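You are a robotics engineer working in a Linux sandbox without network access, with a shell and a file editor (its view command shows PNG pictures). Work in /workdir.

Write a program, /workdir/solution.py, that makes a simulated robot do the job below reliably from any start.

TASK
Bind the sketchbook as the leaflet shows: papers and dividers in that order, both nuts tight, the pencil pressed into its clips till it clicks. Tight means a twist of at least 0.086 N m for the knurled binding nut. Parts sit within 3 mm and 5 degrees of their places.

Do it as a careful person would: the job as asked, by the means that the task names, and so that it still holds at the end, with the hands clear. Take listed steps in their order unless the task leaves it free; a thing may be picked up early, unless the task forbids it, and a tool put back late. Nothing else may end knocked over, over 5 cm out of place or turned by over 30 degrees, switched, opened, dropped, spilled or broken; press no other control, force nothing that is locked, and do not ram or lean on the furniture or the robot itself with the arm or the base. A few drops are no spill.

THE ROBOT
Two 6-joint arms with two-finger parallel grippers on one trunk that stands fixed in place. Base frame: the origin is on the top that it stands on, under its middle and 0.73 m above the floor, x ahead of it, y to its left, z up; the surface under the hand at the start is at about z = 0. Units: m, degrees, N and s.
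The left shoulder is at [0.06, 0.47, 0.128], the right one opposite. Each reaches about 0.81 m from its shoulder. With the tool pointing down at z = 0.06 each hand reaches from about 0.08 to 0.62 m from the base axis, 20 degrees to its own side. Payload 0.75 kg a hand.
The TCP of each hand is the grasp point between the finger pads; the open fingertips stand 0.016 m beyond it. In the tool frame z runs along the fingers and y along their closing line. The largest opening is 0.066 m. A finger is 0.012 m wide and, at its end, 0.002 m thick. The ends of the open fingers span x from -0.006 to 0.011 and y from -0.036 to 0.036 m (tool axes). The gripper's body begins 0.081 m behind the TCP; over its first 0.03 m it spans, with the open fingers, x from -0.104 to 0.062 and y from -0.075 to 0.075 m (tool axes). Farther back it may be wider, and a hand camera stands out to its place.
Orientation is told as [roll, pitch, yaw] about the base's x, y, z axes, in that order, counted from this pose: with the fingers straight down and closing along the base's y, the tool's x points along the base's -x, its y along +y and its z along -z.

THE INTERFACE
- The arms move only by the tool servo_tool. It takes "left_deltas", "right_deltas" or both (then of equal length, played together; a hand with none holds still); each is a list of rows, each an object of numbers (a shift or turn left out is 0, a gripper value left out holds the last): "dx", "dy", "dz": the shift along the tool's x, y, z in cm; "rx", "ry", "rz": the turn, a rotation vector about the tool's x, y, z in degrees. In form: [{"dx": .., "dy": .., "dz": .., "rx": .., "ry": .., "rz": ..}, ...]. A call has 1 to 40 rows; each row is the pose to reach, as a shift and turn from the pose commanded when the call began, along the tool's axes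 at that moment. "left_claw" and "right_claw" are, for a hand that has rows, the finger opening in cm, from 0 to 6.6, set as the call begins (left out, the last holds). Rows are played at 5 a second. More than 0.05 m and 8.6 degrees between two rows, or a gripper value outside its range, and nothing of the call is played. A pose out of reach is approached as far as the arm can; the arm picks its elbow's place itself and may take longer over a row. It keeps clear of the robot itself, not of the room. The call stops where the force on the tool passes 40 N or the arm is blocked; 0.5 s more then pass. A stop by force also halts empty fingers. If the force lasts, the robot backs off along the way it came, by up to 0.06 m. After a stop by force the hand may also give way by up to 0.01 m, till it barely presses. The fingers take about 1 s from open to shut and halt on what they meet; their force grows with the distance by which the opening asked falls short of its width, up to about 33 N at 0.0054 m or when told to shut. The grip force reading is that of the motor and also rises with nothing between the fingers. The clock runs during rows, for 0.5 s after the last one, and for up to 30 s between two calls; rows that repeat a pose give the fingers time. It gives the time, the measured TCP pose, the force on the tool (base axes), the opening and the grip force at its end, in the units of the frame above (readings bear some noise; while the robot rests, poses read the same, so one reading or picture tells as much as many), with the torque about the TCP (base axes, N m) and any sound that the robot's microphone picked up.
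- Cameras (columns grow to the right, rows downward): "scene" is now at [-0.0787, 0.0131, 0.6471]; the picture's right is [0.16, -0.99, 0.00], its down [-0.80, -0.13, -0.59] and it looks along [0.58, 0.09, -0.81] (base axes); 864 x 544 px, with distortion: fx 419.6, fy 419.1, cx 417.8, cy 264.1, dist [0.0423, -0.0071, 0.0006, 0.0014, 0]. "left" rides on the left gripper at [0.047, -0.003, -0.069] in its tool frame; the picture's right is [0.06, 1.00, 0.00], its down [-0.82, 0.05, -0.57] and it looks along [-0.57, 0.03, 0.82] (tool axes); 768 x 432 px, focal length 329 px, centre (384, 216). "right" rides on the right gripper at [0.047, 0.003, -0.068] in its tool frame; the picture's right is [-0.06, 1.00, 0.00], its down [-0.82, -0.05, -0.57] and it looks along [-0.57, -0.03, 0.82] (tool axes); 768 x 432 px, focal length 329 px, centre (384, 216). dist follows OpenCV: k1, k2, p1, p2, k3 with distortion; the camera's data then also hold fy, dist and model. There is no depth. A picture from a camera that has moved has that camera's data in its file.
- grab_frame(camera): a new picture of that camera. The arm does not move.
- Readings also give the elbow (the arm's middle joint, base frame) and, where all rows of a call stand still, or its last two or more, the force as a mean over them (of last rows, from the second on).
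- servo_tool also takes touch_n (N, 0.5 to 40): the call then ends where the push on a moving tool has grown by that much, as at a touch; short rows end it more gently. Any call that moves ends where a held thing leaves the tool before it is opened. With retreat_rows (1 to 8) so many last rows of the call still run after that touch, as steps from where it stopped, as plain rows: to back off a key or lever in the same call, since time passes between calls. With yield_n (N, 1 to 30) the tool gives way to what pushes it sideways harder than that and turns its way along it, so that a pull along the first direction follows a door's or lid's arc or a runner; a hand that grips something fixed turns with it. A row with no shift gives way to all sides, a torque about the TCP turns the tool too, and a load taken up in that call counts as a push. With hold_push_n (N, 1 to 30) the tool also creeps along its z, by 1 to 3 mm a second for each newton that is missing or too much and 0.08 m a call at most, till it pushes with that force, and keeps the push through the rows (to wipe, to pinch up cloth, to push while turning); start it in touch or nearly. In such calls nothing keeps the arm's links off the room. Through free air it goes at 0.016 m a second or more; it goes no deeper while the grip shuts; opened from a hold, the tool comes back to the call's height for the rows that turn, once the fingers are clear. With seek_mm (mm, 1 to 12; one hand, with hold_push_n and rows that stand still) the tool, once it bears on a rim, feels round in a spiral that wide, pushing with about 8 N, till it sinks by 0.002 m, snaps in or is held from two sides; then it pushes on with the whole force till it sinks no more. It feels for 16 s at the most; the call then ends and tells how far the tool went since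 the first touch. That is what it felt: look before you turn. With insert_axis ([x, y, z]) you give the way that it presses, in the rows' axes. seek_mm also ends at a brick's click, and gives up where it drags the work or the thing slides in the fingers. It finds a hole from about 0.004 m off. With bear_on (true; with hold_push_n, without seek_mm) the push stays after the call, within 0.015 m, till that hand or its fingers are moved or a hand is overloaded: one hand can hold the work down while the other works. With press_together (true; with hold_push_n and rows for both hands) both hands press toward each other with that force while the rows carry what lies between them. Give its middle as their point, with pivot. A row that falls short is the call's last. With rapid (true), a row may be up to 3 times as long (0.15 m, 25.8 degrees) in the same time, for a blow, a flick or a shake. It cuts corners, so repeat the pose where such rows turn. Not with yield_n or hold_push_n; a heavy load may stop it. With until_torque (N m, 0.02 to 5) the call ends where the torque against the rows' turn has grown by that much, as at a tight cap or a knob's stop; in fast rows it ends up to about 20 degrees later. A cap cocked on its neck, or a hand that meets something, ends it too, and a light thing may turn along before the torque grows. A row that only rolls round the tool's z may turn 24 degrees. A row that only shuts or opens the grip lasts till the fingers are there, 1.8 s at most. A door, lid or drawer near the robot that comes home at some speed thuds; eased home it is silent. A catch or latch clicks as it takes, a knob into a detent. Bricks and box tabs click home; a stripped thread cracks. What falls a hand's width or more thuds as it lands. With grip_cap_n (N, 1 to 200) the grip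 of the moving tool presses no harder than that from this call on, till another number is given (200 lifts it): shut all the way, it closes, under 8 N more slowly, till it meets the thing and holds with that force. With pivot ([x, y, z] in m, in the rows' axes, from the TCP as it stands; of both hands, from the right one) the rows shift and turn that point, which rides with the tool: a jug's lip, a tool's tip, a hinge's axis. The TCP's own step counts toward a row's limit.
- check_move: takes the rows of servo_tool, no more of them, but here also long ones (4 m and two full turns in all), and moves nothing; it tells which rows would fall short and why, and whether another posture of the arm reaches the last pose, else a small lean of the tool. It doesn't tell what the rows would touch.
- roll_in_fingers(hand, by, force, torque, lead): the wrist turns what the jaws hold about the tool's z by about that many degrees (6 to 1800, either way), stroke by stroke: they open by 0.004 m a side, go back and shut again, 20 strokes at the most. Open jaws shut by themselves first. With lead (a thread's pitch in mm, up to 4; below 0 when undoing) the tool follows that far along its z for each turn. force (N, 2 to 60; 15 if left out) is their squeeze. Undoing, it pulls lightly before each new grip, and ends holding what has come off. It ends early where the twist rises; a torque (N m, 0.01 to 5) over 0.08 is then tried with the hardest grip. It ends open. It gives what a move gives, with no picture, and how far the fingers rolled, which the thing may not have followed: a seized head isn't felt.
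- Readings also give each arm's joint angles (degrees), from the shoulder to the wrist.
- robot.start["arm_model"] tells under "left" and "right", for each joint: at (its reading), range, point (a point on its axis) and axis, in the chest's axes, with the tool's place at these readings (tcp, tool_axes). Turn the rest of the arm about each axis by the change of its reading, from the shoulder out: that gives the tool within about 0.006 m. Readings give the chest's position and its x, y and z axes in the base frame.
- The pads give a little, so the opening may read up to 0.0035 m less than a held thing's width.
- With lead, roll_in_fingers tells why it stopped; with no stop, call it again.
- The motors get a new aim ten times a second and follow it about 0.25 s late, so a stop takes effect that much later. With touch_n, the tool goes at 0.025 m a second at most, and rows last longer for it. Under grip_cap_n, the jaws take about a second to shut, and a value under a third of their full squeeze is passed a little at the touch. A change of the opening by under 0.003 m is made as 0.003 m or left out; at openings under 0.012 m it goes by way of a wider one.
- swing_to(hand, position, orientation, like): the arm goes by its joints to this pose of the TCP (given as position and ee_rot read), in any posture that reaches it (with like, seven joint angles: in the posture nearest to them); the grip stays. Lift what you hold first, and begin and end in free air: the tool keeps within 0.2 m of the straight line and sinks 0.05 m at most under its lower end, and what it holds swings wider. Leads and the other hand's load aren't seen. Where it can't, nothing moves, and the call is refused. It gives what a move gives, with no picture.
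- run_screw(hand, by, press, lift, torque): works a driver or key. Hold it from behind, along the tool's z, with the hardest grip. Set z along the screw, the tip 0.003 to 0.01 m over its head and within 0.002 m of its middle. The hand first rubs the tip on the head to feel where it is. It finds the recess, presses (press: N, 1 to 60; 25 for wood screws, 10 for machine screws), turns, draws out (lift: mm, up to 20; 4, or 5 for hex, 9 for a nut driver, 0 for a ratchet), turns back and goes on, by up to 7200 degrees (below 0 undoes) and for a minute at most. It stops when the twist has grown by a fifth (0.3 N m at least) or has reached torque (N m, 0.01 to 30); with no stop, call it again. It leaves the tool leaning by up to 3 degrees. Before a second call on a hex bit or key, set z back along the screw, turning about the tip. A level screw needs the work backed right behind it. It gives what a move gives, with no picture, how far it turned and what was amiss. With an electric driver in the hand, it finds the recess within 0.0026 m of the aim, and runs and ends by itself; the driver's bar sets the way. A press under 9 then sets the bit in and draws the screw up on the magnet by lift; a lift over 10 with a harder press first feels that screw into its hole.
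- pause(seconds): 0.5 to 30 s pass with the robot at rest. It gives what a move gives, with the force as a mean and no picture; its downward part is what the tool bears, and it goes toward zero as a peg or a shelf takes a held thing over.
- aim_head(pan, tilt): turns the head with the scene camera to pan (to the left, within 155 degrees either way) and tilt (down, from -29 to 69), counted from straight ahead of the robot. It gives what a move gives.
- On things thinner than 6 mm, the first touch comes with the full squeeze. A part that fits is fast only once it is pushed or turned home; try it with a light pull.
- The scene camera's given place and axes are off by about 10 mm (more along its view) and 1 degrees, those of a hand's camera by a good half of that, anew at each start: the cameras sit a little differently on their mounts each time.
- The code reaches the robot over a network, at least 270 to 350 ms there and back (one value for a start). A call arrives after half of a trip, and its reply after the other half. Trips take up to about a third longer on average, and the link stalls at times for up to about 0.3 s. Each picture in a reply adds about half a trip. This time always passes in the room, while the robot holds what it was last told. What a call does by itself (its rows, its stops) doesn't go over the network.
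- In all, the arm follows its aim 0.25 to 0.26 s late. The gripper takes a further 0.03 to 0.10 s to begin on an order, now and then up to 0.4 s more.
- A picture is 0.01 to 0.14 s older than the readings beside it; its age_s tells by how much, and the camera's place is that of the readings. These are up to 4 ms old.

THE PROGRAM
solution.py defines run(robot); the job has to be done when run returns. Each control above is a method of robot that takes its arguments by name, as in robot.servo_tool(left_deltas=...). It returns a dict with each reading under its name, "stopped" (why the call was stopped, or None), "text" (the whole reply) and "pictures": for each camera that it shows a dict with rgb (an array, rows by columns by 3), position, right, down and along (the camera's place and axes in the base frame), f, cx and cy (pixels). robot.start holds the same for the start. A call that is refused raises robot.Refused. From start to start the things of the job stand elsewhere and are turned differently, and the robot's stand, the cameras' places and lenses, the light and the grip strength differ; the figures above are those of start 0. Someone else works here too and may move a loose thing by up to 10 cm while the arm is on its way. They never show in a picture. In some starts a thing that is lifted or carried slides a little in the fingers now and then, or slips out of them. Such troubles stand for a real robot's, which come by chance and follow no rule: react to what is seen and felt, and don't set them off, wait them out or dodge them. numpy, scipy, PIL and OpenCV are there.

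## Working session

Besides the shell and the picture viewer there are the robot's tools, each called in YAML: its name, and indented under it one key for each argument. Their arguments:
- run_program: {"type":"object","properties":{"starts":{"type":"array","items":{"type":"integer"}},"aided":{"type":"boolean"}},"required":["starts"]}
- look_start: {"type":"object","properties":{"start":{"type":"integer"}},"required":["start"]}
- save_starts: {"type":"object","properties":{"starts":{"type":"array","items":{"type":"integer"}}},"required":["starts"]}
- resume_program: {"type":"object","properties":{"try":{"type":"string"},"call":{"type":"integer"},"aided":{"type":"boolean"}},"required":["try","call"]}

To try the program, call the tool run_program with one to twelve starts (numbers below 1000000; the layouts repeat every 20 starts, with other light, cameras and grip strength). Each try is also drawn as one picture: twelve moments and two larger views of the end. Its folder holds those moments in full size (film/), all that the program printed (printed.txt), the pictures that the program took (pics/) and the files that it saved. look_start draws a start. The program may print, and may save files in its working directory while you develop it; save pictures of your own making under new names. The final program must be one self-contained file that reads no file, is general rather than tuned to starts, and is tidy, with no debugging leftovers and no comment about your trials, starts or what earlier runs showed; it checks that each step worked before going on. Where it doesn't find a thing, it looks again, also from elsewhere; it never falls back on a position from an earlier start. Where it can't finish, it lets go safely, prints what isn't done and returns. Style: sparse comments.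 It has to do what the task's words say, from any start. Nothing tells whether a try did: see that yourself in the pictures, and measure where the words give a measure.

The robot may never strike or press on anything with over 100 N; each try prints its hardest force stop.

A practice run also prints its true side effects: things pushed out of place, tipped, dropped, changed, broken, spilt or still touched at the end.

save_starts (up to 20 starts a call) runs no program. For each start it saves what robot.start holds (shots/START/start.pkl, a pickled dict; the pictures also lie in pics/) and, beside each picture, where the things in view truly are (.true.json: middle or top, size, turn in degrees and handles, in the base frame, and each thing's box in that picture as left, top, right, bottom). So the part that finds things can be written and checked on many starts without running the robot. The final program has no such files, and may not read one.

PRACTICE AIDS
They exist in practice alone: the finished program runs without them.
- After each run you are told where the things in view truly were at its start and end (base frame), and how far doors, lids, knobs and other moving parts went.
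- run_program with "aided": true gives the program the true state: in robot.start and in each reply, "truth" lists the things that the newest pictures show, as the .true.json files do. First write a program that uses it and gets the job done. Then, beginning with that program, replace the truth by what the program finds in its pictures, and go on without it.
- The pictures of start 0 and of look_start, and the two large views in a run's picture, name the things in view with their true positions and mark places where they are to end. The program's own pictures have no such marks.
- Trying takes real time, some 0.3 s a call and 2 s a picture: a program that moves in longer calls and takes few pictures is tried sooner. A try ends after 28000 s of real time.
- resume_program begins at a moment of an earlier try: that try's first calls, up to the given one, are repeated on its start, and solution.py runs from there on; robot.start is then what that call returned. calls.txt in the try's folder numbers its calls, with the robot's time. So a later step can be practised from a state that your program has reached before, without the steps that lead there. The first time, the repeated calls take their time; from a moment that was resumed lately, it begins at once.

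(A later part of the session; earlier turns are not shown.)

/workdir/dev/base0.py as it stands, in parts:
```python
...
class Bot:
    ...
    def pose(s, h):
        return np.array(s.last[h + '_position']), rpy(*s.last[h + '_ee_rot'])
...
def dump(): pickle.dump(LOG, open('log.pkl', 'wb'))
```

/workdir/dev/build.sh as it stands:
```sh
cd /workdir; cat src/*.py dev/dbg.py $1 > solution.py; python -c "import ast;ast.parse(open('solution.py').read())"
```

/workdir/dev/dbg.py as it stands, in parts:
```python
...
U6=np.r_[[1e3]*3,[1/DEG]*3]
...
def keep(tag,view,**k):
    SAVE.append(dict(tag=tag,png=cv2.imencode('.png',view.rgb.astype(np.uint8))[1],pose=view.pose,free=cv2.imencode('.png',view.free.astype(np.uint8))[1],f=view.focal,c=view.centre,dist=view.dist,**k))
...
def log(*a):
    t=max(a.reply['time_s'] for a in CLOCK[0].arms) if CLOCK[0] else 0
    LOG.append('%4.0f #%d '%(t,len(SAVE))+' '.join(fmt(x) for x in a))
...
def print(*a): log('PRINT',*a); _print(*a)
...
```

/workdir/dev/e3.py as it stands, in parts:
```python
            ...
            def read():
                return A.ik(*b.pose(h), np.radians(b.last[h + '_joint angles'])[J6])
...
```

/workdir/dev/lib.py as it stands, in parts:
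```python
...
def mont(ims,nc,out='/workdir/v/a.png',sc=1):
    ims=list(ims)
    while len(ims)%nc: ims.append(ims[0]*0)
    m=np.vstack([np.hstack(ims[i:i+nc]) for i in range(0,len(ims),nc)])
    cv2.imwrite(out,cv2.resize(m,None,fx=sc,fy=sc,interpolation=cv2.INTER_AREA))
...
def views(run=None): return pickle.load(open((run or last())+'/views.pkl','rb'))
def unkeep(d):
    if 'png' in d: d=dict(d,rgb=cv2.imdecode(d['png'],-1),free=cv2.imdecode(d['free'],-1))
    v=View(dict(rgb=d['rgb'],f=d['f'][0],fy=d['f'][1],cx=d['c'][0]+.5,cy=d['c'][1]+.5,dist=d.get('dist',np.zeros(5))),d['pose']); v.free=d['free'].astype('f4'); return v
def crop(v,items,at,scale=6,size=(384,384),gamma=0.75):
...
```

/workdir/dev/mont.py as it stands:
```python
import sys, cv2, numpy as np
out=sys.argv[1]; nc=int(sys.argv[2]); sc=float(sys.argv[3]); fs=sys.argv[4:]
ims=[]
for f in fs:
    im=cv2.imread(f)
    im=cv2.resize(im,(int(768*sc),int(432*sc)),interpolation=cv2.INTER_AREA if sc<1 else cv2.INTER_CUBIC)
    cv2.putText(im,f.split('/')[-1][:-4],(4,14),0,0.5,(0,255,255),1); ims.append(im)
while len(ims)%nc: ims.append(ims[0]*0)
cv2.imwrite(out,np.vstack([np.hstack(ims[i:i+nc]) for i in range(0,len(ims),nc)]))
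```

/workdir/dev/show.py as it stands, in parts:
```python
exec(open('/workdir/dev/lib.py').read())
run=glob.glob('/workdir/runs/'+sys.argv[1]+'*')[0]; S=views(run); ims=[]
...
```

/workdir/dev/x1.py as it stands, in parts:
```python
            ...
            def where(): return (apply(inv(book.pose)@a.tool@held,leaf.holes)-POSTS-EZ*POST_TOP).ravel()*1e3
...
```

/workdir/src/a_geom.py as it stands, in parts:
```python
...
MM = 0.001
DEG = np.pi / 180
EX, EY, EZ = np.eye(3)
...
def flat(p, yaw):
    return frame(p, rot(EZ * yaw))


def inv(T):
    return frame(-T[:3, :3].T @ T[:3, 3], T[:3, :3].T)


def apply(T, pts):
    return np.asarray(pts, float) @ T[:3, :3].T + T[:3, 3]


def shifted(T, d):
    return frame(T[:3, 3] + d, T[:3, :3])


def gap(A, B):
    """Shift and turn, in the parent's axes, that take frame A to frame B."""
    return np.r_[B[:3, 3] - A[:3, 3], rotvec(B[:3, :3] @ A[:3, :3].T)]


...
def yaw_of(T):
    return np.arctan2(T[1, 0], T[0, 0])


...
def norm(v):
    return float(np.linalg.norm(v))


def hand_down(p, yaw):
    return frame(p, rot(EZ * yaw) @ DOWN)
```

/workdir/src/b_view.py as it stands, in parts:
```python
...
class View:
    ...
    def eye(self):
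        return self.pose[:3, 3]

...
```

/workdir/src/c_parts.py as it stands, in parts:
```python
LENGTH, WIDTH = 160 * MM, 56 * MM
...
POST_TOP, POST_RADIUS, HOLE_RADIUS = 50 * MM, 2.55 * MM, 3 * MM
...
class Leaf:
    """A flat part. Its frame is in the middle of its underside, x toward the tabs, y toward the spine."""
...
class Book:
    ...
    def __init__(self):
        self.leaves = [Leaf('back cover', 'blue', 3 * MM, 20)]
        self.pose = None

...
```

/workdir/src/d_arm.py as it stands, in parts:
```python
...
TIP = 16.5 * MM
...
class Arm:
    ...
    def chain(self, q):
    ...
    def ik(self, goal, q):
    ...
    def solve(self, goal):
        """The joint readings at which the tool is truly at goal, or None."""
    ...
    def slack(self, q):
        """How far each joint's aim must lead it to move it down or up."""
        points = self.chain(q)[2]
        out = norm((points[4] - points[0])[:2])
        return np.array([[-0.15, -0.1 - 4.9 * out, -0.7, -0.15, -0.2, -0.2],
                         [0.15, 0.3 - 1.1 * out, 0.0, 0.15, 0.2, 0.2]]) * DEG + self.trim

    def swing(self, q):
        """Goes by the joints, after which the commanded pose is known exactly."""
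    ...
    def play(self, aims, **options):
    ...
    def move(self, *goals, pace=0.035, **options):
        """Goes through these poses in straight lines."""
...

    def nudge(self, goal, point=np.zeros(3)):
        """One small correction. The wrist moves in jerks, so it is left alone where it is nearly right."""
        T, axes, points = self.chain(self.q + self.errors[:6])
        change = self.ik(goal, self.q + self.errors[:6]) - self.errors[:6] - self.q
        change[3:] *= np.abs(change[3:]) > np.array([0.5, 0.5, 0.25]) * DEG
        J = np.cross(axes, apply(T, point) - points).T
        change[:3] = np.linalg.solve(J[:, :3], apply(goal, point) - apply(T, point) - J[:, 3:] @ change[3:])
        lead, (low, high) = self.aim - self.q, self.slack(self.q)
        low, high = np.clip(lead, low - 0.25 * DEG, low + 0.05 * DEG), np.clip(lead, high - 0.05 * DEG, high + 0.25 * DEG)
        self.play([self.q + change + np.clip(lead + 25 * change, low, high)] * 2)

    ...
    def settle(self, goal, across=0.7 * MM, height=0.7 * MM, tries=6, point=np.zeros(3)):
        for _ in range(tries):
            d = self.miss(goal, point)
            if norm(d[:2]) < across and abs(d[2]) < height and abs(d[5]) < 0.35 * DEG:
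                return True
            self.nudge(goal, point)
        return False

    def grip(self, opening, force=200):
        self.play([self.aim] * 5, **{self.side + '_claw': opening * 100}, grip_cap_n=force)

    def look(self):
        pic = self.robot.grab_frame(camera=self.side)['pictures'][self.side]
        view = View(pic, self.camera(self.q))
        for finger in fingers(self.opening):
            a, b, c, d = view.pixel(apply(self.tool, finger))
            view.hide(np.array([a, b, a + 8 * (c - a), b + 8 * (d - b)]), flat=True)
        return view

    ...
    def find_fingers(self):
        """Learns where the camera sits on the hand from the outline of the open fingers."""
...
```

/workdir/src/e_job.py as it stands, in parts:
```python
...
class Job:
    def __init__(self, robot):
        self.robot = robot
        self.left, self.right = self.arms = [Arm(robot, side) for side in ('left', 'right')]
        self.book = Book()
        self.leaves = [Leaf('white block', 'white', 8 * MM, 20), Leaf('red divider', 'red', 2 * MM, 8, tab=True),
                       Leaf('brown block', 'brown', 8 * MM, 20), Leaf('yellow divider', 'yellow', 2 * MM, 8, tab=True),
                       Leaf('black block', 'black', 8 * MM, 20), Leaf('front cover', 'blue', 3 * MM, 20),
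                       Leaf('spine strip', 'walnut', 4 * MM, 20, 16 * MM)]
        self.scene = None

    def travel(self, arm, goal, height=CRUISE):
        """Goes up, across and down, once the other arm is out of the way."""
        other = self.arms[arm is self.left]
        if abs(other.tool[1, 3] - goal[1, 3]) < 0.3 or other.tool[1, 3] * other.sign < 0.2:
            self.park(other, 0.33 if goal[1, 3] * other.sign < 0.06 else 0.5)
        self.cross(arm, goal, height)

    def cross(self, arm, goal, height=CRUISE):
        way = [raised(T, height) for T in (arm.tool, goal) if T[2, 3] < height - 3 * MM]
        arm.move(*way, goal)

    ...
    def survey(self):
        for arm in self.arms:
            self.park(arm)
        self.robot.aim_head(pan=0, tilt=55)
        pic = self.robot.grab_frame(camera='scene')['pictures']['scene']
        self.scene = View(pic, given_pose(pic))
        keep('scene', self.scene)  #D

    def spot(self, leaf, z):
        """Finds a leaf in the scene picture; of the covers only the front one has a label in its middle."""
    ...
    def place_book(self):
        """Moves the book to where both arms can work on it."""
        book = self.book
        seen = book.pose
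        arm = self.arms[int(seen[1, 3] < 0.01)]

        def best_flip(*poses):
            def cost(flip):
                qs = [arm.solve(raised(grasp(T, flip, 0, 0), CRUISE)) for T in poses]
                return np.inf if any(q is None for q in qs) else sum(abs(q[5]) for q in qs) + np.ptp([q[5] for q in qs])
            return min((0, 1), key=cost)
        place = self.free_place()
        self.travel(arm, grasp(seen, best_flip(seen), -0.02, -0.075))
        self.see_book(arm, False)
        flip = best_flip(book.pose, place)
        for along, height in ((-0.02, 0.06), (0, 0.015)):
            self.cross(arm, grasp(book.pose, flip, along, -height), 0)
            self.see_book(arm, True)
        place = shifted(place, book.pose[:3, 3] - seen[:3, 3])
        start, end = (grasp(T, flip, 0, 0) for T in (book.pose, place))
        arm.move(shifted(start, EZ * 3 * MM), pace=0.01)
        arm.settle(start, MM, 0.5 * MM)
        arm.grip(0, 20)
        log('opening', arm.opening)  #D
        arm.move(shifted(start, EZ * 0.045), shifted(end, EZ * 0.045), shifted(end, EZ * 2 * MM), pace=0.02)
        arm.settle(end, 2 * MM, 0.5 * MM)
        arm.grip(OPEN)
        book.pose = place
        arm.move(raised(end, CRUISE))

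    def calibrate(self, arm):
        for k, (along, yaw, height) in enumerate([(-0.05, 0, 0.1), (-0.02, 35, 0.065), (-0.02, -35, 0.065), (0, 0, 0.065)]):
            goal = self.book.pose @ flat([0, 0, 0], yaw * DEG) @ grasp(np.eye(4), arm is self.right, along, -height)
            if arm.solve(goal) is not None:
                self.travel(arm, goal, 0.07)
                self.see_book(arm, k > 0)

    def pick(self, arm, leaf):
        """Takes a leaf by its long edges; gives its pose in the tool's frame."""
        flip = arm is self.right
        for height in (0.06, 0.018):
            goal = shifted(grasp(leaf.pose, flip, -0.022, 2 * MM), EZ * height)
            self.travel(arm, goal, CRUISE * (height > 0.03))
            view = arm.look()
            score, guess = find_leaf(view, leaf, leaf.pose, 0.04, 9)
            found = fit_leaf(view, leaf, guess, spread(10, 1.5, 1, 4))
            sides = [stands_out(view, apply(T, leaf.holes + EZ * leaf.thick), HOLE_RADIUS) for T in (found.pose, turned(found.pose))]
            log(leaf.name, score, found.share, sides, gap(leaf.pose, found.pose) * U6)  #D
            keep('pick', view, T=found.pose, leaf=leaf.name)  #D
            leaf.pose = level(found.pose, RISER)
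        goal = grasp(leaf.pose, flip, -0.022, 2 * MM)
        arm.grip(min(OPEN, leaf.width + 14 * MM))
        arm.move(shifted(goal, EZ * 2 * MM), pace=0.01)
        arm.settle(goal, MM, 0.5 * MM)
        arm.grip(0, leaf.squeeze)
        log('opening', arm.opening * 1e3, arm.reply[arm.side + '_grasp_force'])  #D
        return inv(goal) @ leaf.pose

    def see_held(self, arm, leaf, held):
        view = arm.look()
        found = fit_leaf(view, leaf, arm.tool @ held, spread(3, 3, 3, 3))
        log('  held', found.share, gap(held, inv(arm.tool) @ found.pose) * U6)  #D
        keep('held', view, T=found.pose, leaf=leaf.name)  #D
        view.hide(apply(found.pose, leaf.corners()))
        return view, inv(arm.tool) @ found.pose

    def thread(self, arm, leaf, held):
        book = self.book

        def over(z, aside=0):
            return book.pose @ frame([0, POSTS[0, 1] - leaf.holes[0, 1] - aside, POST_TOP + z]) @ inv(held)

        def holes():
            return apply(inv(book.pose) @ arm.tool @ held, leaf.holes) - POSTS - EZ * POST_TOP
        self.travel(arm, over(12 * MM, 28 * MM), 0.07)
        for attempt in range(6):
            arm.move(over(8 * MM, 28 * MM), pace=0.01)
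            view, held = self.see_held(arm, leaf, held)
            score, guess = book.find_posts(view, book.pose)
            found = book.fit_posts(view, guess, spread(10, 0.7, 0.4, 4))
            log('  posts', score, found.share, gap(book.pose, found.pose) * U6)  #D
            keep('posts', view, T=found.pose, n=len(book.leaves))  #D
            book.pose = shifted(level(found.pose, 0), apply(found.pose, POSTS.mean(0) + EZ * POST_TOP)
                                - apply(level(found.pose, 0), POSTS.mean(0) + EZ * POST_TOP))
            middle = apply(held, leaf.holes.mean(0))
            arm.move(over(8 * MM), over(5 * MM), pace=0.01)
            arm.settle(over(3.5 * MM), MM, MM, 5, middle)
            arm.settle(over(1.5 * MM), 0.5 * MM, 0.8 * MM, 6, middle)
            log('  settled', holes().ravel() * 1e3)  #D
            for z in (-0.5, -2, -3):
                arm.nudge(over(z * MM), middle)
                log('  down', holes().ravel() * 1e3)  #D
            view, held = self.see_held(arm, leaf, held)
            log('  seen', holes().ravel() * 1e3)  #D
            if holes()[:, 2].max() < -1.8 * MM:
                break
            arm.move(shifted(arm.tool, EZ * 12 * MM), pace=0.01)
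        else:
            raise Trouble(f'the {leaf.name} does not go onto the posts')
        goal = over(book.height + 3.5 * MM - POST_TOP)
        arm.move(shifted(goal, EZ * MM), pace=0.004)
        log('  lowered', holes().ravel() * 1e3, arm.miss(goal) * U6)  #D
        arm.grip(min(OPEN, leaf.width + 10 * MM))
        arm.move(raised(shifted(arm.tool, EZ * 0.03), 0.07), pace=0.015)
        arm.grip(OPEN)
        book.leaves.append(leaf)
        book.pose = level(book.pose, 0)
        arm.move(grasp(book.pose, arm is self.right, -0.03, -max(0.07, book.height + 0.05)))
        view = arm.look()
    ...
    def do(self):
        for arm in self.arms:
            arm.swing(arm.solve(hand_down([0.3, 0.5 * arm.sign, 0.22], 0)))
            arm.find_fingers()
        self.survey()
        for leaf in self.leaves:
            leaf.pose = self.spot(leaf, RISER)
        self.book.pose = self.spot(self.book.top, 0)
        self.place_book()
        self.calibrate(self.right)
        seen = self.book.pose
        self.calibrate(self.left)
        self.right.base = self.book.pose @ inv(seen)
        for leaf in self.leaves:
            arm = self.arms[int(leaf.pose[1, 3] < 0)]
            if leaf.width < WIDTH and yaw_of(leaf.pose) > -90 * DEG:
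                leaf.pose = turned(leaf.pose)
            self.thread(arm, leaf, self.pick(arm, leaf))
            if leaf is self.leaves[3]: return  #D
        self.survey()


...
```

View /workdir/v/a.png

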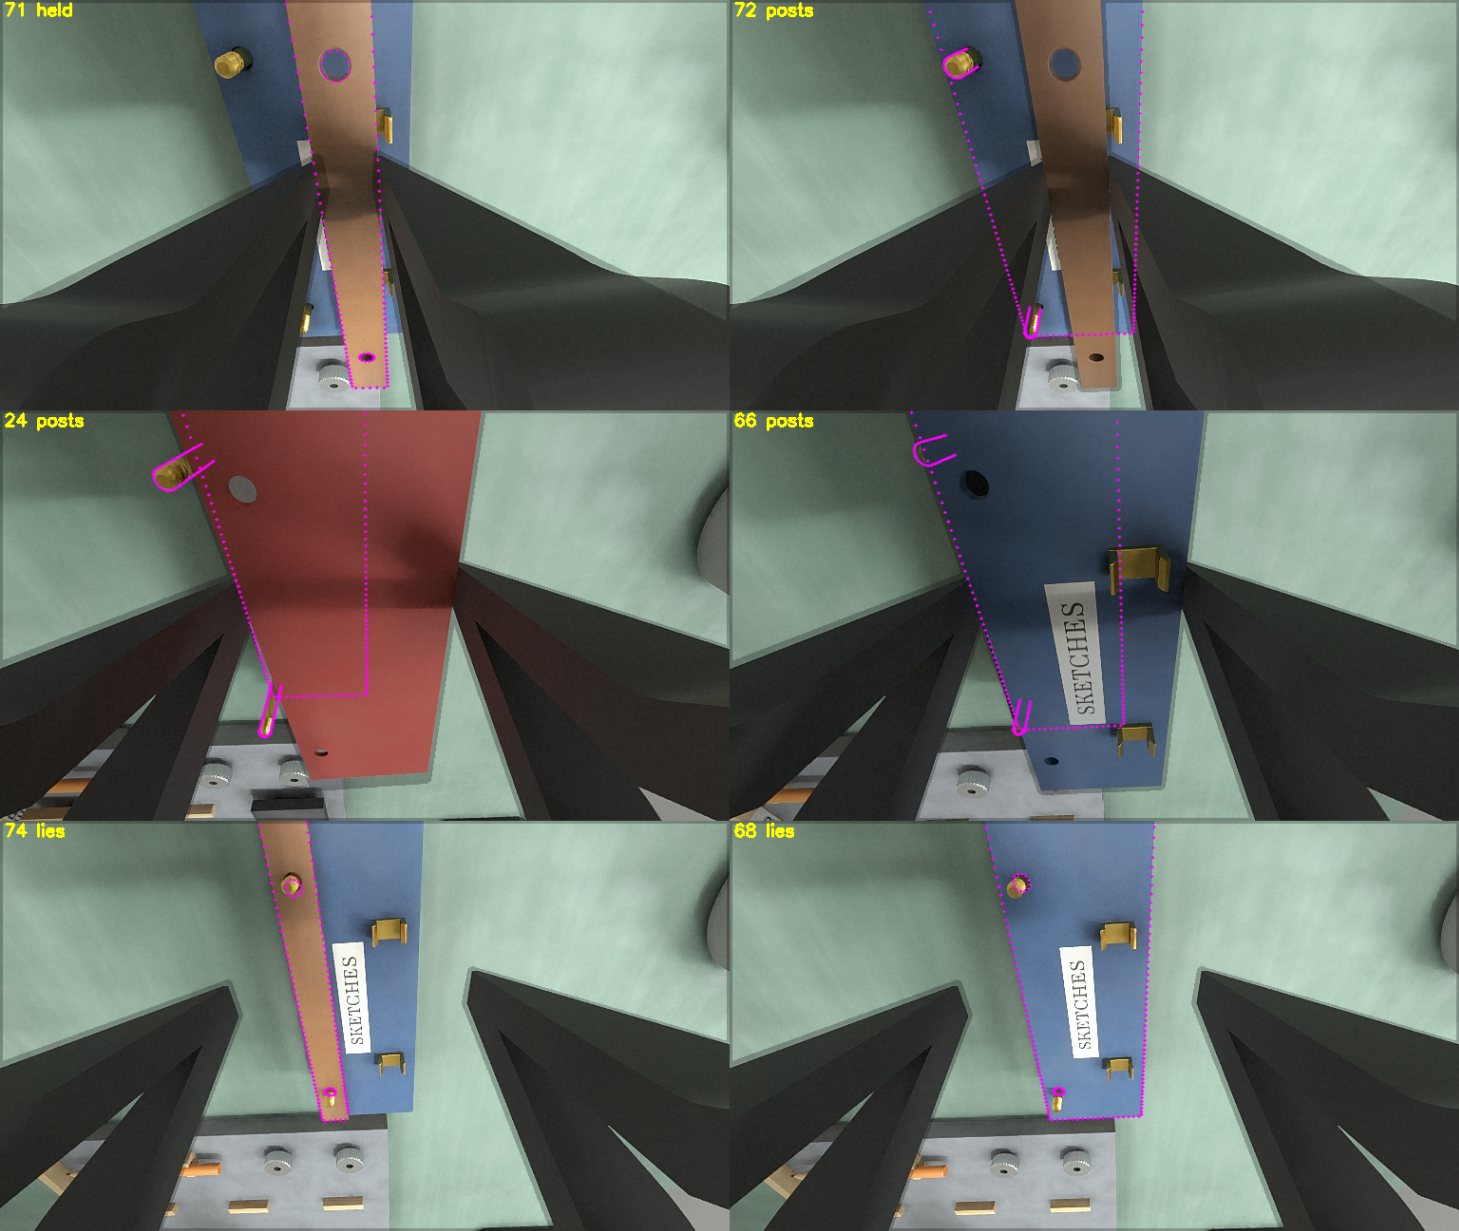

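```bash
cd /workdir && ls runs/002_start0/p_*.png | xargs -n1 basename | tr '\n' ' '; python dev/mont.py v/a.png 3 0.66 $(ls runs/002_start0/p_*.png | grep -iE "nut|penc" | head -9)
```

```text
p_back12.png p_back7.png p_back7b.png p_back7c.png p_cl0.png p_cl30.png p_first.png p_front12.png p_front7.png p_front7b.png p_nut5.png p_pen7.png p_pen9.png p_scene.png p_white14.png p_white7.png 
```

View /workdir/v/a.png

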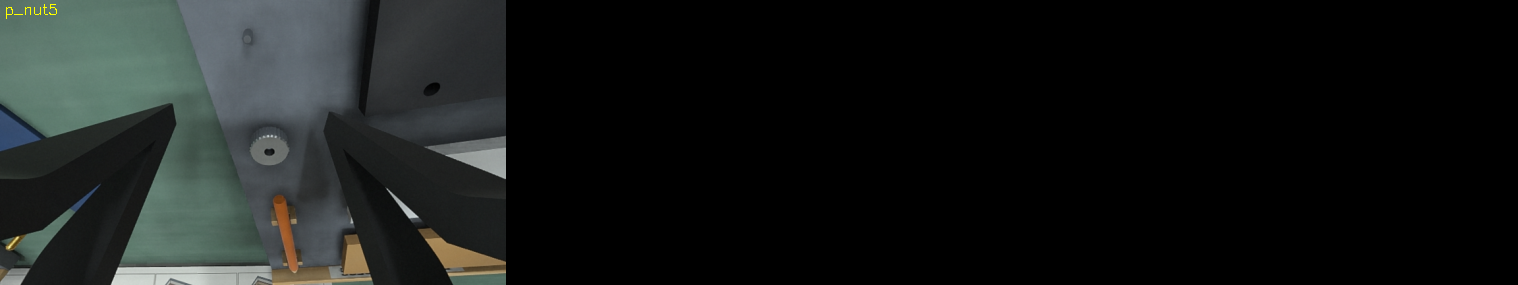

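```bash
cd /workdir && python - <<'E'
s=open('src/d_arm.py').read()
a=s.index('    def nudge(self'); b=s.index('    def grip(self')
s=s[:a]+'''    def steps(self, goal, point):
        """Joint changes that take a point of the tool to its place in goal, and how the first three move it.

        The wrist moves in jerks, so it is left alone where it is nearly right.
        """
        q = self.q + self.errors[:6]
        T, axes, points = self.chain(q)
        change = self.ik(goal, q) - q
        change[3:] *= np.abs(change[3:]) > np.array([0.6, 0.7, 0.25]) * DEG
        J = np.cross(axes, apply(T, point) - points).T
        change[:3] = np.linalg.solve(J[:, :3], apply(goal, point) - apply(T, point) - J[:, 3:] @ change[3:])
        return change, J[:, :3]

    def nudge(self, change, rows=2):
        """Pushes the joints that are to move past their friction, and leaves the others where it holds them best."""
        lead, (low, high) = self.aim - self.q, self.slack(self.q)
        push = np.where(change > 0, np.clip(lead, high - 0.05 * DEG, high + 0.3 * DEG),
                        np.clip(lead, low - 0.3 * DEG, low + 0.05 * DEG))
        lead = np.where(change == 0, (low + high) / 2, push)
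        self.play([self.q + lead + change * min(1, (k + 1) / max(1, rows - 2)) for k in range(rows)])

    def line_up(self, goal, point=np.zeros(3), tolerance=0.4 * MM, hover=(3.5 * MM, 10 * MM), tries=14):
        """Holds a point above its place in goal, so that lowering the shoulder alone takes it there."""
        for _ in range(tries):
            change, J = self.steps(goal, point)
            above = -change[1] * J[2, 1]
            change[:3] *= np.abs(change[:3]) * np.linalg.norm(J[:2], axis=0) > tolerance
            change[1] = 0 if hover[0] < above < hover[1] else (np.mean(hover) - above) / J[2, 1]
            if not change.any():
                return True
            self.nudge(change)
        return False

    def sink(self, z, point=np.zeros(3)):
        """Lowers a point of the tool to this height by the shoulder alone."""
        rate = self.steps(self.tool, point)[1][2, 1]
        self.nudge(np.eye(6)[1] * (z - apply(self.tool, point)[2]) / rate, 7)

    def land(self, goal, point=np.zeros(3), tolerance=0.8 * MM, short=MM):
        """Comes straight down to goal from just above it."""
        self.move(shifted(goal, EZ * 6 * MM), pace=0.01)
        self.line_up(goal, point, tolerance, tries=8)
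        z = apply(goal, point)[2]
        for _ in range(3):
            if apply(self.tool, point)[2] > z + short:
                self.sink(z, point)

    def miss(self, goal, point=np.zeros(3)):
        T = self.tool
        return np.r_[apply(goal, point) - apply(T, point), gap(T, goal)[3:]]

'''+s[b:]
s=s.replace('''        self.play([self.aim] * 5, **{self.side + '_claw': opening * 100}, grip_cap_n=force)''','''        self.play([self.q + self.slack(self.q).mean(0)] * 5, **{self.side + '_claw': opening * 100}, grip_cap_n=force)''')
open('src/d_arm.py','w').write(s)
s=open('src/c_parts.py').read()
s=s.replace("Leaf('back cover', 'blue', 3 * MM, 20)","Leaf('back cover', 'blue', 4 * MM, 20)")
open('src/c_parts.py','w').write(s)
s=open('src/e_job.py').read()
s=s.replace("Leaf('front cover', 'blue', 3 * MM, 20)","Leaf('front cover', 'blue', 4 * MM, 20)")
s=s.replace('''        arm.move(shifted(start, EZ * 3 * MM), pace=0.01)
        arm.settle(start, MM, 0.5 * MM)
''','''        arm.land(shifted(start, -EZ * 0.5 * MM))
        log('at', arm.miss(start) * U6)  #D
''')
s=s.replace('''shifted(end, EZ * 2 * MM), pace=0.02)
        arm.settle(end, 2 * MM, 0.5 * MM)
''','''shifted(end, EZ * 6 * MM), pace=0.02)
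        arm.move(shifted(end, -EZ * MM), pace=0.005)
''')
s=s.replace('''        arm.move(shifted(goal, EZ * 2 * MM), pace=0.01)
        arm.settle(goal, MM, 0.5 * MM)
''','''        arm.land(goal, short=0.5 * MM)
        log('at', arm.miss(goal) * U6)  #D
        goal = arm.tool
''')
s=s.replace('''        self.travel(arm, over(12 * MM, 28 * MM), 0.07)
        for attempt in range(6):
            arm.move(over(8 * MM, 28 * MM), pace=0.01)
''','''        aside = 31 * MM if leaf.width == WIDTH else 19 * MM
        self.travel(arm, over(12 * MM, aside), 0.07)
        for attempt in range(6):
            arm.move(over(8 * MM, aside), pace=0.01)
''')
a=s.index("            arm.move(over(8 * MM), over(5 * MM)"); b=s.index("            view, held = self.see_held(arm, leaf, held)\n            log('  seen'")
s=s[:a]+'''            arm.move(over(7 * MM), pace=0.01)
            ok = arm.line_up(over(-0.5 * MM), middle)
            log('  lined', ok, holes().ravel() * 1e3)  #D
            for _ in range(2):
                arm.sink(apply(over(-4 * MM), middle)[2], middle)
                log('  down', holes().ravel() * 1e3)  #D
                if not -2.5 * MM < holes()[:, 2].mean() < -0.7 * MM:
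                    break
'''+s[b:]
s=s.replace("        goal = over(book.height + 3.5 * MM - POST_TOP)\n        arm.move(shifted(goal, EZ * MM), pace=0.004)","        tips = -apply(inv(held), EZ * TIP)[2]\n        goal = over(book.height + tips + 1.5 * MM - POST_TOP)\n        arm.move(goal, pace=0.004)")
s=s.replace("            if leaf is self.leaves[3]: return  #D\n","")
open('src/e_job.py','w').write(s)
E
cat > dev/x2.py <<'E'
TRUTH={}
def do(self):
    robot=self.robot; gf=robot.grab_frame
    def grab(**k):
        r=gf(**k)
        for t in r.get('truth',[]): TRUTH[t['name']+(str(np.round(t['centre'],2)) if 'nut' in t['name'] else '')]=t
        return r
    class P:
        def __getattr__(s,n): return grab if n=='grab_frame' else getattr(robot,n)
    self.robot=self.left.robot=self.right.robot=P()
    for arm in self.arms:
        arm.swing(arm.solve(hand_down([0.3, 0.5 * arm.sign, 0.22], 0)))
        arm.find_fingers()
    self.survey()
    self.book.pose = self.spot(self.book.top, 0)
    self.place_book()
    a=self.left; self.calibrate(a)
    t=TRUTH['back cover']; D=self.book.pose@inv(flat([*t['centre'][:2],0],t['yaw']*DEG)); log('D',D[:3,3]*1e3,yaw_of(D)/DEG)
    for x in (0.14,0.25,0.36,0.45):
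        self.travel(a,hand_down([x,0.2,0.18],0)); keep('scan',a.look(),tool=a.tool)
    for k,t in list(TRUTH.items()):
        if 'nut' in k:
            p=apply(D,t['centre']); log(k,p*1e3,t)
            yaw=0 if p[0]<0.44 else -90*DEG if p[1]<0.3 else 90*DEG
            for h,dy in ((0.06,0),(0.032,0),(0.04,80*DEG)):
                if p[0]>0.44 and p[1]<0.3: h+=0.05
                try:
                    self.travel(a,hand_down(p+EZ*h,yaw+dy*(p[0]<0.44)),0.1*(h>0.05)); keep('nut',a.look(),p=p,tool=a.tool)
                except Trouble as e: print(e)
    t=TRUTH['orange pocket pencil']; p=apply(D,t['centre'])
    for h in (0.07,0.04):
        self.travel(a,hand_down(p+EZ*h-EX*0.02,t['yaw']*DEG),0.1*(h>0.05)); keep('pencil',a.look(),p=p,tool=a.tool)
    pickle.dump((TRUTH,D),open('truth.pkl','wb'))
Job.do=do
E
sh dev/build.sh dev/x2.py
```

```text
(no output)
```

run_program:
  starts: [1,7,8,10,14,18,5,19]
  aided: true

```text
start 1: the program ran to its end; ended at 111 s after 56 calls; force stops 0; side effects: none; picture: runs/013_start1/film.png
truly, at the start (base frame, m): back cover middle [0.324, 0.071, 0.025], turned -86.0 degrees; white paper block middle [0.342, 0.359, 0.03], turned -92.0 degrees; red divider card middle [0.361, -0.192, 0.027], turned -87.0 degrees; brown paper block middle [0.429, 0.355, 0.03], turned -92.0 degrees; yellow divider card middle [0.274, -0.196, 0.027], turned -87.0 degrees; black paper block middle [0.255, 0.362, 0.03], turned -92.0 degrees; front cover middle [0.448, -0.189, 0.033], turned -87.0 degrees; walnut spine strip middle [0.356, -0.068, 0.028], turned 3.0 degrees; knurled binding nut middle [0.238, 0.238, 0.025], turned -92.0 degrees; knurled binding nut middle [0.426, 0.196, 0.009], turned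 52.0 degrees; orange pocket pencil middle [0.398, 0.232, 0.029], turned -2.0 degrees; cover parts board middle [0.366, -0.163, 0.016], turned -87.0 degrees; paper parts board middle [0.347, 0.329, 0.016], turned -92.0 degrees; leaflet middle [0.619, 0.09, 0.133], turned -90.0 degrees
truly, at the end (base frame, m): back cover middle [0.175, 0.003, 0.025], turned -90.0 degrees; white paper block middle [0.342, 0.359, 0.03], turned -92.0 degrees; red divider card middle [0.361, -0.192, 0.027], turned -87.0 degrees; brown paper block middle [0.429, 0.356, 0.03], turned -92.0 degrees; yellow divider card middle [0.274, -0.196, 0.027], turned -87.0 degrees; black paper block middle [0.255, 0.363, 0.03], turned -92.0 degrees; front cover middle [0.448, -0.189, 0.033], turned -87.0 degrees; walnut spine strip middle [0.356, -0.068, 0.028], turned 3.0 degrees; knurled binding nut middle [0.238, 0.238, 0.025], turned -92.0 degrees; knurled binding nut middle [0.426, 0.196, 0.009], turned 52.0 degrees; orange pocket pencil middle [0.395, 0.232, 0.029], turned -2.0 degrees; paper parts board middle [0.347, 0.329, 0.016], turned -92.0 degrees; leaflet middle [0.619, 0.09, 0.133], turned -90.0 degrees; cover parts board middle [0.366, -0.163, 0.016], turned -87.0 degrees
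the left arm cannot reach [ 0.35 -0.08  0.1 ]
the left arm cannot reach [ 0.35 -0.08  0.06]
the left arm cannot reach [ 0.35 -0.08  0.07]

start 7: the program ran to its end; ended at 170 s after 67 calls; force stops 0; side effects: none; picture: runs/013_start7/film.png
truly, at the start (base frame, m): back cover middle [0.311, -0.056, 0.025], turned -109.0 degrees; white paper block middle [0.344, 0.205, 0.03], turned -90.0 degrees; red divider card middle [0.339, -0.322, 0.027], turned -90.0 degrees; brown paper block middle [0.431, 0.205, 0.03], turned -90.0 degrees; yellow divider card middle [0.252, -0.321, 0.027], turned -90.0 degrees; black paper block middle [0.257, 0.205, 0.03], turned -90.0 degrees; front cover middle [0.426, -0.324, 0.033], turned -90.0 degrees; walnut spine strip middle [0.341, -0.198, 0.028], turned 0.0 degrees; knurled binding nut middle [0.194, 0.082, 0.007], turned -29.0 degrees; knurled binding nut middle [0.501, 0.111, 0.007], turned 154.0 degrees; orange pocket pencil middle [0.405, 0.08, 0.029], turned 0.0 degrees; cover parts board middle [0.346, -0.293, 0.016], turned -90.0 degrees; paper parts board middle [0.35, 0.175, 0.016], turned -90.0 degrees
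truly, at the end (base frame, m): back cover middle [0.17, -0.045, 0.025], turned 89.0 degrees; white paper block middle [0.344, 0.205, 0.03], turned -90.0 degrees; red divider card middle [0.339, -0.322, 0.027], turned -90.0 degrees; brown paper block middle [0.431, 0.205, 0.03], turned -90.0 degrees; yellow divider card middle [0.252, -0.321, 0.027], turned -90.0 degrees; black paper block middle [0.257, 0.205, 0.03], turned -90.0 degrees; front cover middle [0.426, -0.324, 0.033], turned -90.0 degrees; walnut spine strip middle [0.341, -0.198, 0.028], turned 0.0 degrees; knurled binding nut middle [0.194, 0.082, 0.007], turned -29.0 degrees; orange pocket pencil middle [0.405, 0.08, 0.029], turned 0.0 degrees; paper parts board middle [0.35, 0.175, 0.016], turned -90.0 degrees; leaflet middle [0.619, -0.06, 0.133], turned -90.0 degrees; cover parts board middle [0.346, -0.293, 0.016], turned -90.0 degrees
the left arm cannot reach [ 0.34 -0.2   0.1 ]
the left arm cannot reach [ 0.34 -0.2   0.06]
the left arm cannot reach [ 0.34 -0.2   0.07]

start 8: the program ran to its end; ended at 131 s after 60 calls; force stops 0; side effects: none; picture: runs/013_start8/film.png
truly, at the start (base frame, m): back cover middle [0.369, -0.055, 0.025], turned -5.0 degrees; white paper block middle [0.332, 0.205, 0.03], turned -89.0 degrees; red divider card middle [0.327, -0.335, 0.027], turned -68.0 degrees; brown paper block middle [0.419, 0.206, 0.03], turned -89.0 degrees; yellow divider card middle [0.247, -0.368, 0.027], turned -68.0 degrees; black paper block middle [0.245, 0.204, 0.03], turned -89.0 degrees; front cover middle [0.408, -0.303, 0.033], turned -68.0 degrees; walnut spine strip middle [0.282, -0.22, 0.028], turned 22.0 degrees; knurled binding nut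 middle [0.234, 0.079, 0.025], turned -89.0 degrees; knurled binding nut middle [0.293, 0.023, 0.007], turned -77.0 degrees; orange pocket pencil middle [0.394, 0.081, 0.029], turned 1.0 degrees; paper parts board middle [0.338, 0.175, 0.016], turned -89.0 degrees; cover parts board middle [0.322, -0.306, 0.016], turned -68.0 degrees; leaflet middle [0.617, -0.021, 0.133], turned -90.0 degrees
truly, at the end (base frame, m): back cover middle [0.164, 0.019, 0.025], turned -90.0 degrees; white paper block middle [0.332, 0.205, 0.03], turned -89.0 degrees; red divider card middle [0.327, -0.335, 0.027], turned -68.0 degrees; brown paper block middle [0.419, 0.206, 0.03], turned -89.0 degrees; yellow divider card middle [0.247, -0.368, 0.027], turned -68.0 degrees; black paper block middle [0.245, 0.204, 0.03], turned -89.0 degrees; front cover middle [0.408, -0.303, 0.033], turned -68.0 degrees; walnut spine strip middle [0.282, -0.22, 0.028], turned 22.0 degrees; knurled binding nut middle [0.234, 0.079, 0.025], turned -89.0 degrees; knurled binding nut middle [0.293, 0.023, 0.007], turned -77.0 degrees; orange pocket pencil middle [0.394, 0.081, 0.029], turned 1.0 degrees; paper parts board middle [0.338, 0.175, 0.016], turned -89.0 degrees; leaflet middle [0.617, -0.021, 0.133], turned -90.0 degrees; cover parts board middle [0.322, -0.306, 0.016], turned -68.0 degrees
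the left arm cannot reach [ 0.28 -0.23  0.1 ]
the left arm cannot reach [ 0.28 -0.23  0.06]
the left arm cannot reach [ 0.28 -0.23  0.07]

start 10: the program ran to its end; ended at 115 s after 58 calls; force stops 0; side effects: none; picture: runs/013_start10/film.png
truly, at the start (base frame, m): back cover middle [0.283, 0.085, 0.025], turned -55.0 degrees; white paper block middle [0.301, 0.351, 0.03], turned -93.0 degrees; red divider card middle [0.277, -0.212, 0.027], turned -63.0 degrees; brown paper block middle [0.388, 0.346, 0.03], turned -93.0 degrees; yellow divider card middle [0.2, -0.251, 0.027], turned -63.0 degrees; black paper block middle [0.214, 0.356, 0.03], turned -93.0 degrees; front cover middle [0.355, -0.173, 0.033], turned -63.0 degrees; walnut spine strip middle [0.222, -0.101, 0.028], turned 27.0 degrees; knurled binding nut middle [0.102, 0.231, 0.007], turned -128.0 degrees; knurled binding nut middle [0.248, 0.196, 0.01], turned 87.0 degrees; orange pocket pencil middle [0.355, 0.222, 0.029], turned -3.0 degrees; cover parts board middle [0.27, -0.183, 0.016], turned -63.0 degrees; leaflet middle [0.568, 0.092, 0.133], turned -90.0 degrees; paper parts board middle [0.305, 0.32, 0.016], turned -93.0 degrees
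truly, at the end (base frame, m): back cover middle [0.183, 0.043, 0.025], turned -89.0 degrees; white paper block middle [0.301, 0.351, 0.03], turned -93.0 degrees; red divider card middle [0.277, -0.212, 0.027], turned -63.0 degrees; brown paper block middle [0.388, 0.346, 0.03], turned -93.0 degrees; yellow divider card middle [0.2, -0.251, 0.027], turned -63.0 degrees; black paper block middle [0.214, 0.356, 0.03], turned -93.0 degrees; front cover middle [0.355, -0.173, 0.033], turned -63.0 degrees; walnut spine strip middle [0.222, -0.101, 0.028], turned 27.0 degrees; knurled binding nut middle [0.102, 0.231, 0.007], turned -128.0 degrees; knurled binding nut middle [0.248, 0.196, 0.01], turned 87.0 degrees; orange pocket pencil middle [0.355, 0.222, 0.029], turned -3.0 degrees; paper parts board middle [0.305, 0.32, 0.016], turned -93.0 degrees; leaflet middle [0.568, 0.092, 0.133], turned -90.0 degrees; cover parts board middle [0.27, -0.183, 0.016], turned -63.0 degrees
the left arm cannot reach [ 0.22 -0.1   0.1 ]
the left arm cannot reach [ 0.22 -0.1   0.06]
the left arm cannot reach [ 0.22 -0.1   0.07]

start 14: the program ran to its end; ended at 117 s after 57 calls; force stops 0; side effects: none; picture: runs/013_start14/film.png
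truly, at the start (base frame, m): back cover middle [0.325, 0.061, 0.025], turned 177.0 degrees; white paper block middle [0.351, 0.387, 0.03], turned -90.0 degrees; red divider card middle [0.317, -0.2, 0.027], turned -85.0 degrees; brown paper block middle [0.438, 0.387, 0.03], turned -90.0 degrees; yellow divider card middle [0.23, -0.207, 0.027], turned -85.0 degrees; black paper block middle [0.264, 0.387, 0.03], turned -90.0 degrees; front cover middle [0.404, -0.194, 0.033], turned -85.0 degrees; walnut spine strip middle [0.308, -0.076, 0.028], turned 5.0 degrees; knurled binding nut middle [0.192, 0.228, 0.007], turned -164.0 degrees; orange pocket pencil middle [0.412, 0.262, 0.029], turned 0.0 degrees; cover parts board middle [0.321, -0.171, 0.016], turned -85.0 degrees; paper parts board middle [0.357, 0.357, 0.016], turned -90.0 degrees; leaflet middle [0.615, 0.069, 0.133], turned -90.0 degrees
truly, at the end (base frame, m): back cover middle [0.216, 0.057, 0.025], turned -90.0 degrees; white paper block middle [0.351, 0.387, 0.03], turned -90.0 degrees; red divider card middle [0.317, -0.2, 0.027], turned -85.0 degrees; brown paper block middle [0.438, 0.387, 0.03], turned -90.0 degrees; yellow divider card middle [0.23, -0.207, 0.027], turned -85.0 degrees; black paper block middle [0.264, 0.387, 0.03], turned -90.0 degrees; front cover middle [0.404, -0.194, 0.033], turned -85.0 degrees; walnut spine strip middle [0.308, -0.076, 0.028], turned 5.0 degrees; knurled binding nut middle [0.172, 0.313, 0.007], turned -155.0 degrees; orange pocket pencil middle [0.412, 0.262, 0.029], turned 0.0 degrees; paper parts board middle [0.357, 0.357, 0.016], turned -90.0 degrees; leaflet middle [0.615, 0.069, 0.133], turned -90.0 degrees; cover parts board middle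 [0.321, -0.171, 0.016], turned -85.0 degrees
the left arm cannot reach [ 0.3  -0.08  0.1 ]
the left arm cannot reach [ 0.3  -0.08  0.06]
the left arm cannot reach [ 0.3  -0.08  0.07]

start 18: the program ran to its end; ended at 117 s after 55 calls; force stops 0; side effects: none; picture: runs/013_start18/film.png
truly, at the start (base frame, m): back cover middle [0.286, 0.023, 0.025], turned 136.0 degrees; white paper block middle [0.311, 0.353, 0.03], turned -93.0 degrees; red divider card middle [0.266, -0.265, 0.027], turned -86.0 degrees; brown paper block middle [0.398, 0.349, 0.03], turned -93.0 degrees; yellow divider card middle [0.179, -0.27, 0.027], turned -86.0 degrees; black paper block middle [0.225, 0.358, 0.03], turned -93.0 degrees; front cover middle [0.353, -0.26, 0.033], turned -86.0 degrees; walnut spine strip middle [0.259, -0.141, 0.028], turned 4.0 degrees; knurled binding nut middle [0.146, 0.186, 0.007], turned 160.0 degrees; knurled binding nut middle [0.469, 0.366, 0.007], turned -67.0 degrees; orange pocket pencil middle [0.366, 0.225, 0.029], turned -3.0 degrees; cover parts board middle [0.27, -0.235, 0.016], turned -86.0 degrees; leaflet middle [0.569, 0.04, 0.133], turned -90.0 degrees; paper parts board middle [0.316, 0.323, 0.016], turned -93.0 degrees
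truly, at the end (base frame, m): back cover middle [0.239, 0.018, 0.025], turned -90.0 degrees; white paper block middle [0.311, 0.353, 0.03], turned -93.0 degrees; red divider card middle [0.266, -0.265, 0.027], turned -86.0 degrees; brown paper block middle [0.398, 0.349, 0.03], turned -93.0 degrees; yellow divider card middle [0.179, -0.27, 0.027], turned -86.0 degrees; black paper block middle [0.225, 0.358, 0.03], turned -93.0 degrees; front cover middle [0.353, -0.26, 0.033], turned -86.0 degrees; walnut spine strip middle [0.259, -0.141, 0.028], turned 4.0 degrees; knurled binding nut middle [0.146, 0.186, 0.007], turned 160.0 degrees; orange pocket pencil middle [0.366, 0.225, 0.029], turned -3.0 degrees; paper parts board middle [0.316, 0.323, 0.016], turned -93.0 degrees; leaflet middle [0.569, 0.04, 0.133], turned -90.0 degrees; cover parts board middle [0.27, -0.235, 0.016], turned -86.0 degrees
the left arm cannot reach [ 0.26 -0.14  0.1 ]
the left arm cannot reach [ 0.26 -0.14  0.06]
the left arm cannot reach [ 0.26 -0.14  0.07]

start 5: the program ran to its end; ended at 107 s after 56 calls; force stops 0; side effects: none; picture: runs/013_start5/film.png
truly, at the start (base frame, m): back cover middle [0.348, 0.095, 0.025], turned -100.0 degrees; white paper block middle [0.345, 0.371, 0.03], turned -84.0 degrees; red divider card middle [0.35, -0.213, 0.027], turned -88.0 degrees; brown paper block middle [0.431, 0.38, 0.03], turned -84.0 degrees; yellow divider card middle [0.263, -0.215, 0.027], turned -88.0 degrees; black paper block middle [0.258, 0.361, 0.03], turned -84.0 degrees; front cover middle [0.437, -0.211, 0.033], turned -88.0 degrees; walnut spine strip middle [0.348, -0.089, 0.028], turned 2.0 degrees; knurled binding nut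 middle [0.214, 0.24, 0.007], turned -95.0 degrees; knurled binding nut middle [0.314, 0.242, 0.025], turned -84.0 degrees; orange pocket pencil middle [0.418, 0.253, 0.029], turned 6.0 degrees; cover parts board middle [0.355, -0.184, 0.016], turned -88.0 degrees; paper parts board middle [0.354, 0.341, 0.016], turned -84.0 degrees; leaflet middle [0.619, 0.09, 0.133], turned -90.0 degrees
truly, at the end (base frame, m): back cover middle [0.168, 0.014, 0.025], turned -89.0 degrees; white paper block middle [0.345, 0.371, 0.03], turned -84.0 degrees; red divider card middle [0.35, -0.213, 0.027], turned -88.0 degrees; brown paper block middle [0.431, 0.38, 0.03], turned -84.0 degrees; yellow divider card middle [0.263, -0.215, 0.027], turned -88.0 degrees; black paper block middle [0.258, 0.361, 0.03], turned -84.0 degrees; front cover middle [0.437, -0.211, 0.033], turned -88.0 degrees; walnut spine strip middle [0.348, -0.089, 0.028], turned 2.0 degrees; knurled binding nut middle [0.214, 0.24, 0.007], turned -95.0 degrees; knurled binding nut middle [0.314, 0.242, 0.025], turned -84.0 degrees; orange pocket pencil middle [0.418, 0.253, 0.029], turned 6.0 degrees; paper parts board middle [0.354, 0.341, 0.016], turned -84.0 degrees; leaflet middle [0.619, 0.09, 0.133], turned -90.0 degrees; cover parts board middle [0.355, -0.184, 0.016], turned -88.0 degrees
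the left arm cannot reach [ 0.35 -0.09  0.1 ]
the left arm cannot reach [ 0.35 -0.09  0.06]
the left arm cannot reach [ 0.35 -0.09  0.07]

start 19: the program ran to its end; ended at 122 s after 57 calls; force stops 0; side effects: none; picture: runs/013_start19/film.png
truly, at the start (base frame, m): back cover middle [0.259, -0.005, 0.025], turned -45.0 degrees; white paper block middle [0.303, 0.284, 0.03], turned -87.0 degrees; red divider card middle [0.284, -0.288, 0.027], turned -86.0 degrees; brown paper block middle [0.39, 0.289, 0.03], turned -87.0 degrees; yellow divider card middle [0.197, -0.294, 0.027], turned -86.0 degrees; black paper block middle [0.216, 0.279, 0.03], turned -87.0 degrees; front cover middle [0.371, -0.283, 0.033], turned -86.0 degrees; walnut spine strip middle [0.276, -0.164, 0.028], turned 4.0 degrees; knurled binding nut middle [0.105, 0.128, 0.007], turned -121.0 degrees; knurled binding nut middle [0.44, 0.133, 0.009], turned -151.0 degrees; orange pocket pencil middle [0.371, 0.163, 0.029], turned 3.0 degrees; leaflet middle [0.569, -0.01, 0.133], turned -90.0 degrees; paper parts board middle [0.311, 0.254, 0.016], turned -87.0 degrees; cover parts board middle [0.288, -0.259, 0.016], turned -86.0 degrees
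truly, at the end (base frame, m): back cover middle [0.207, 0.018, 0.025], turned -90.0 degrees; white paper block middle [0.303, 0.284, 0.03], turned -87.0 degrees; red divider card middle [0.284, -0.288, 0.027], turned -86.0 degrees; brown paper block middle [0.39, 0.289, 0.03], turned -87.0 degrees; yellow divider card middle [0.197, -0.294, 0.027], turned -86.0 degrees; black paper block middle [0.216, 0.279, 0.03], turned -87.0 degrees; front cover middle [0.371, -0.283, 0.033], turned -86.0 degrees; walnut spine strip middle [0.276, -0.164, 0.028], turned 4.0 degrees; knurled binding nut middle [0.105, 0.128, 0.007], turned -121.0 degrees; knurled binding nut middle [0.44, 0.133, 0.009], turned -151.0 degrees; orange pocket pencil middle [0.371, 0.163, 0.029], turned 3.0 degrees; paper parts board middle [0.311, 0.254, 0.016], turned -87.0 degrees; leaflet middle [0.569, -0.01, 0.133], turned -90.0 degrees; cover parts board middle [0.288, -0.259, 0.016], turned -86.0 degrees
the left arm cannot reach [ 0.28 -0.17  0.1 ]
the left arm cannot reach [ 0.28 -0.17  0.06]
the left arm cannot reach [ 0.28 -0.17  0.07]
```

```bash
cd /workdir && cat > dev/t11.py <<'E'
exec(open('/workdir/dev/lib.py').read())
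ims=[]
for i in (1,5,7,8,10,14,18,19):
    S=views(f'/workdir/runs/013_start{i}')
    N=[(k,d) for k,d in enumerate(S) if d['tag']=='nut']
    for k,d in N:
        v=unkeep(d); im=crop(v,[],d['p'],2,(200,200)); cv2.putText(im,f'{i}:{k}',(2,14),0,0.5,(0,255,255),1); ims.append(im)
mont(ims,9)
E
python dev/t11.py; grep -E "book|free" runs/013_start7/log.txt | cut -c1-150; grep -h "knurled" runs/013_start14/log.txt | cut -c1-400
```

```text
   8 #1 free [172.5 -25.0 0.00] 30.09
  15 #1 book 0.89 0.64 [6.81 -12.7 0.15 0.09 -0.03 180.0] [0.06 -0.03 -0.09 -1.56 -0.80 0.02]
  17 #2 book 0.89 0.89 [-4.12 -7.07 -0.17 0.72 0.63 -179.9] [0.07 -0.06 -0.09 -1.65 0.34 -0.01]
  28 #3 book 0.92 0.68 [-2.38 1.16 0.15 -0.12 0.14 179.7] [0.02 0.01 -0.15 -0.95 0.06 -0.03]
  83 #4 book 0.89 0.96 [-1.48 4.44 0.04 0.01 0.05 179.1] [0.03 -0.12 -0.15 -0.64 1.20 0.01]
  94 #5 book 0.91 0.88 [0.85 -5.49 0.13 0.19 0.02 -0.67] [0.00 0.15 -0.51 -0.63 0.31 -0.49]
 114 #6 book 0.94 0.97 [0.43 -0.35 0.46 0.11 0.10 0.30] [-0.06 0.21 -0.45 -0.63 0.19 -0.42]
 118 #7 book 0.91 0.97 [-0.31 0.62 -0.33 -0.46 -0.03 -0.07] [0.01 0.28 -0.68 -0.66 0.33 -0.45]
  84 #12 knurled binding nut[0.19 0.23 0.01] [190.6 225.2 7.00] {'name': 'knurled binding nut', 'centre': [0.192, 0.228, 0.007], 'size': [0.021, 0.021, 0.013], 'yaw': -164.0, 'tilt': 0, 'foot_top_z': [0.0, 0.013]}
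  97 #15 knurled binding nut[0.51 0.33 0.01] [508.7 325.9 7.00] {'name': 'knurled binding nut', 'centre': [0.509, 0.332, 0.007], 'size': [0.021, 0.021, 0.013], 'yaw': 78.0, 'tilt': 0, 'foot_top_z': [0.0, 0.013]}
```

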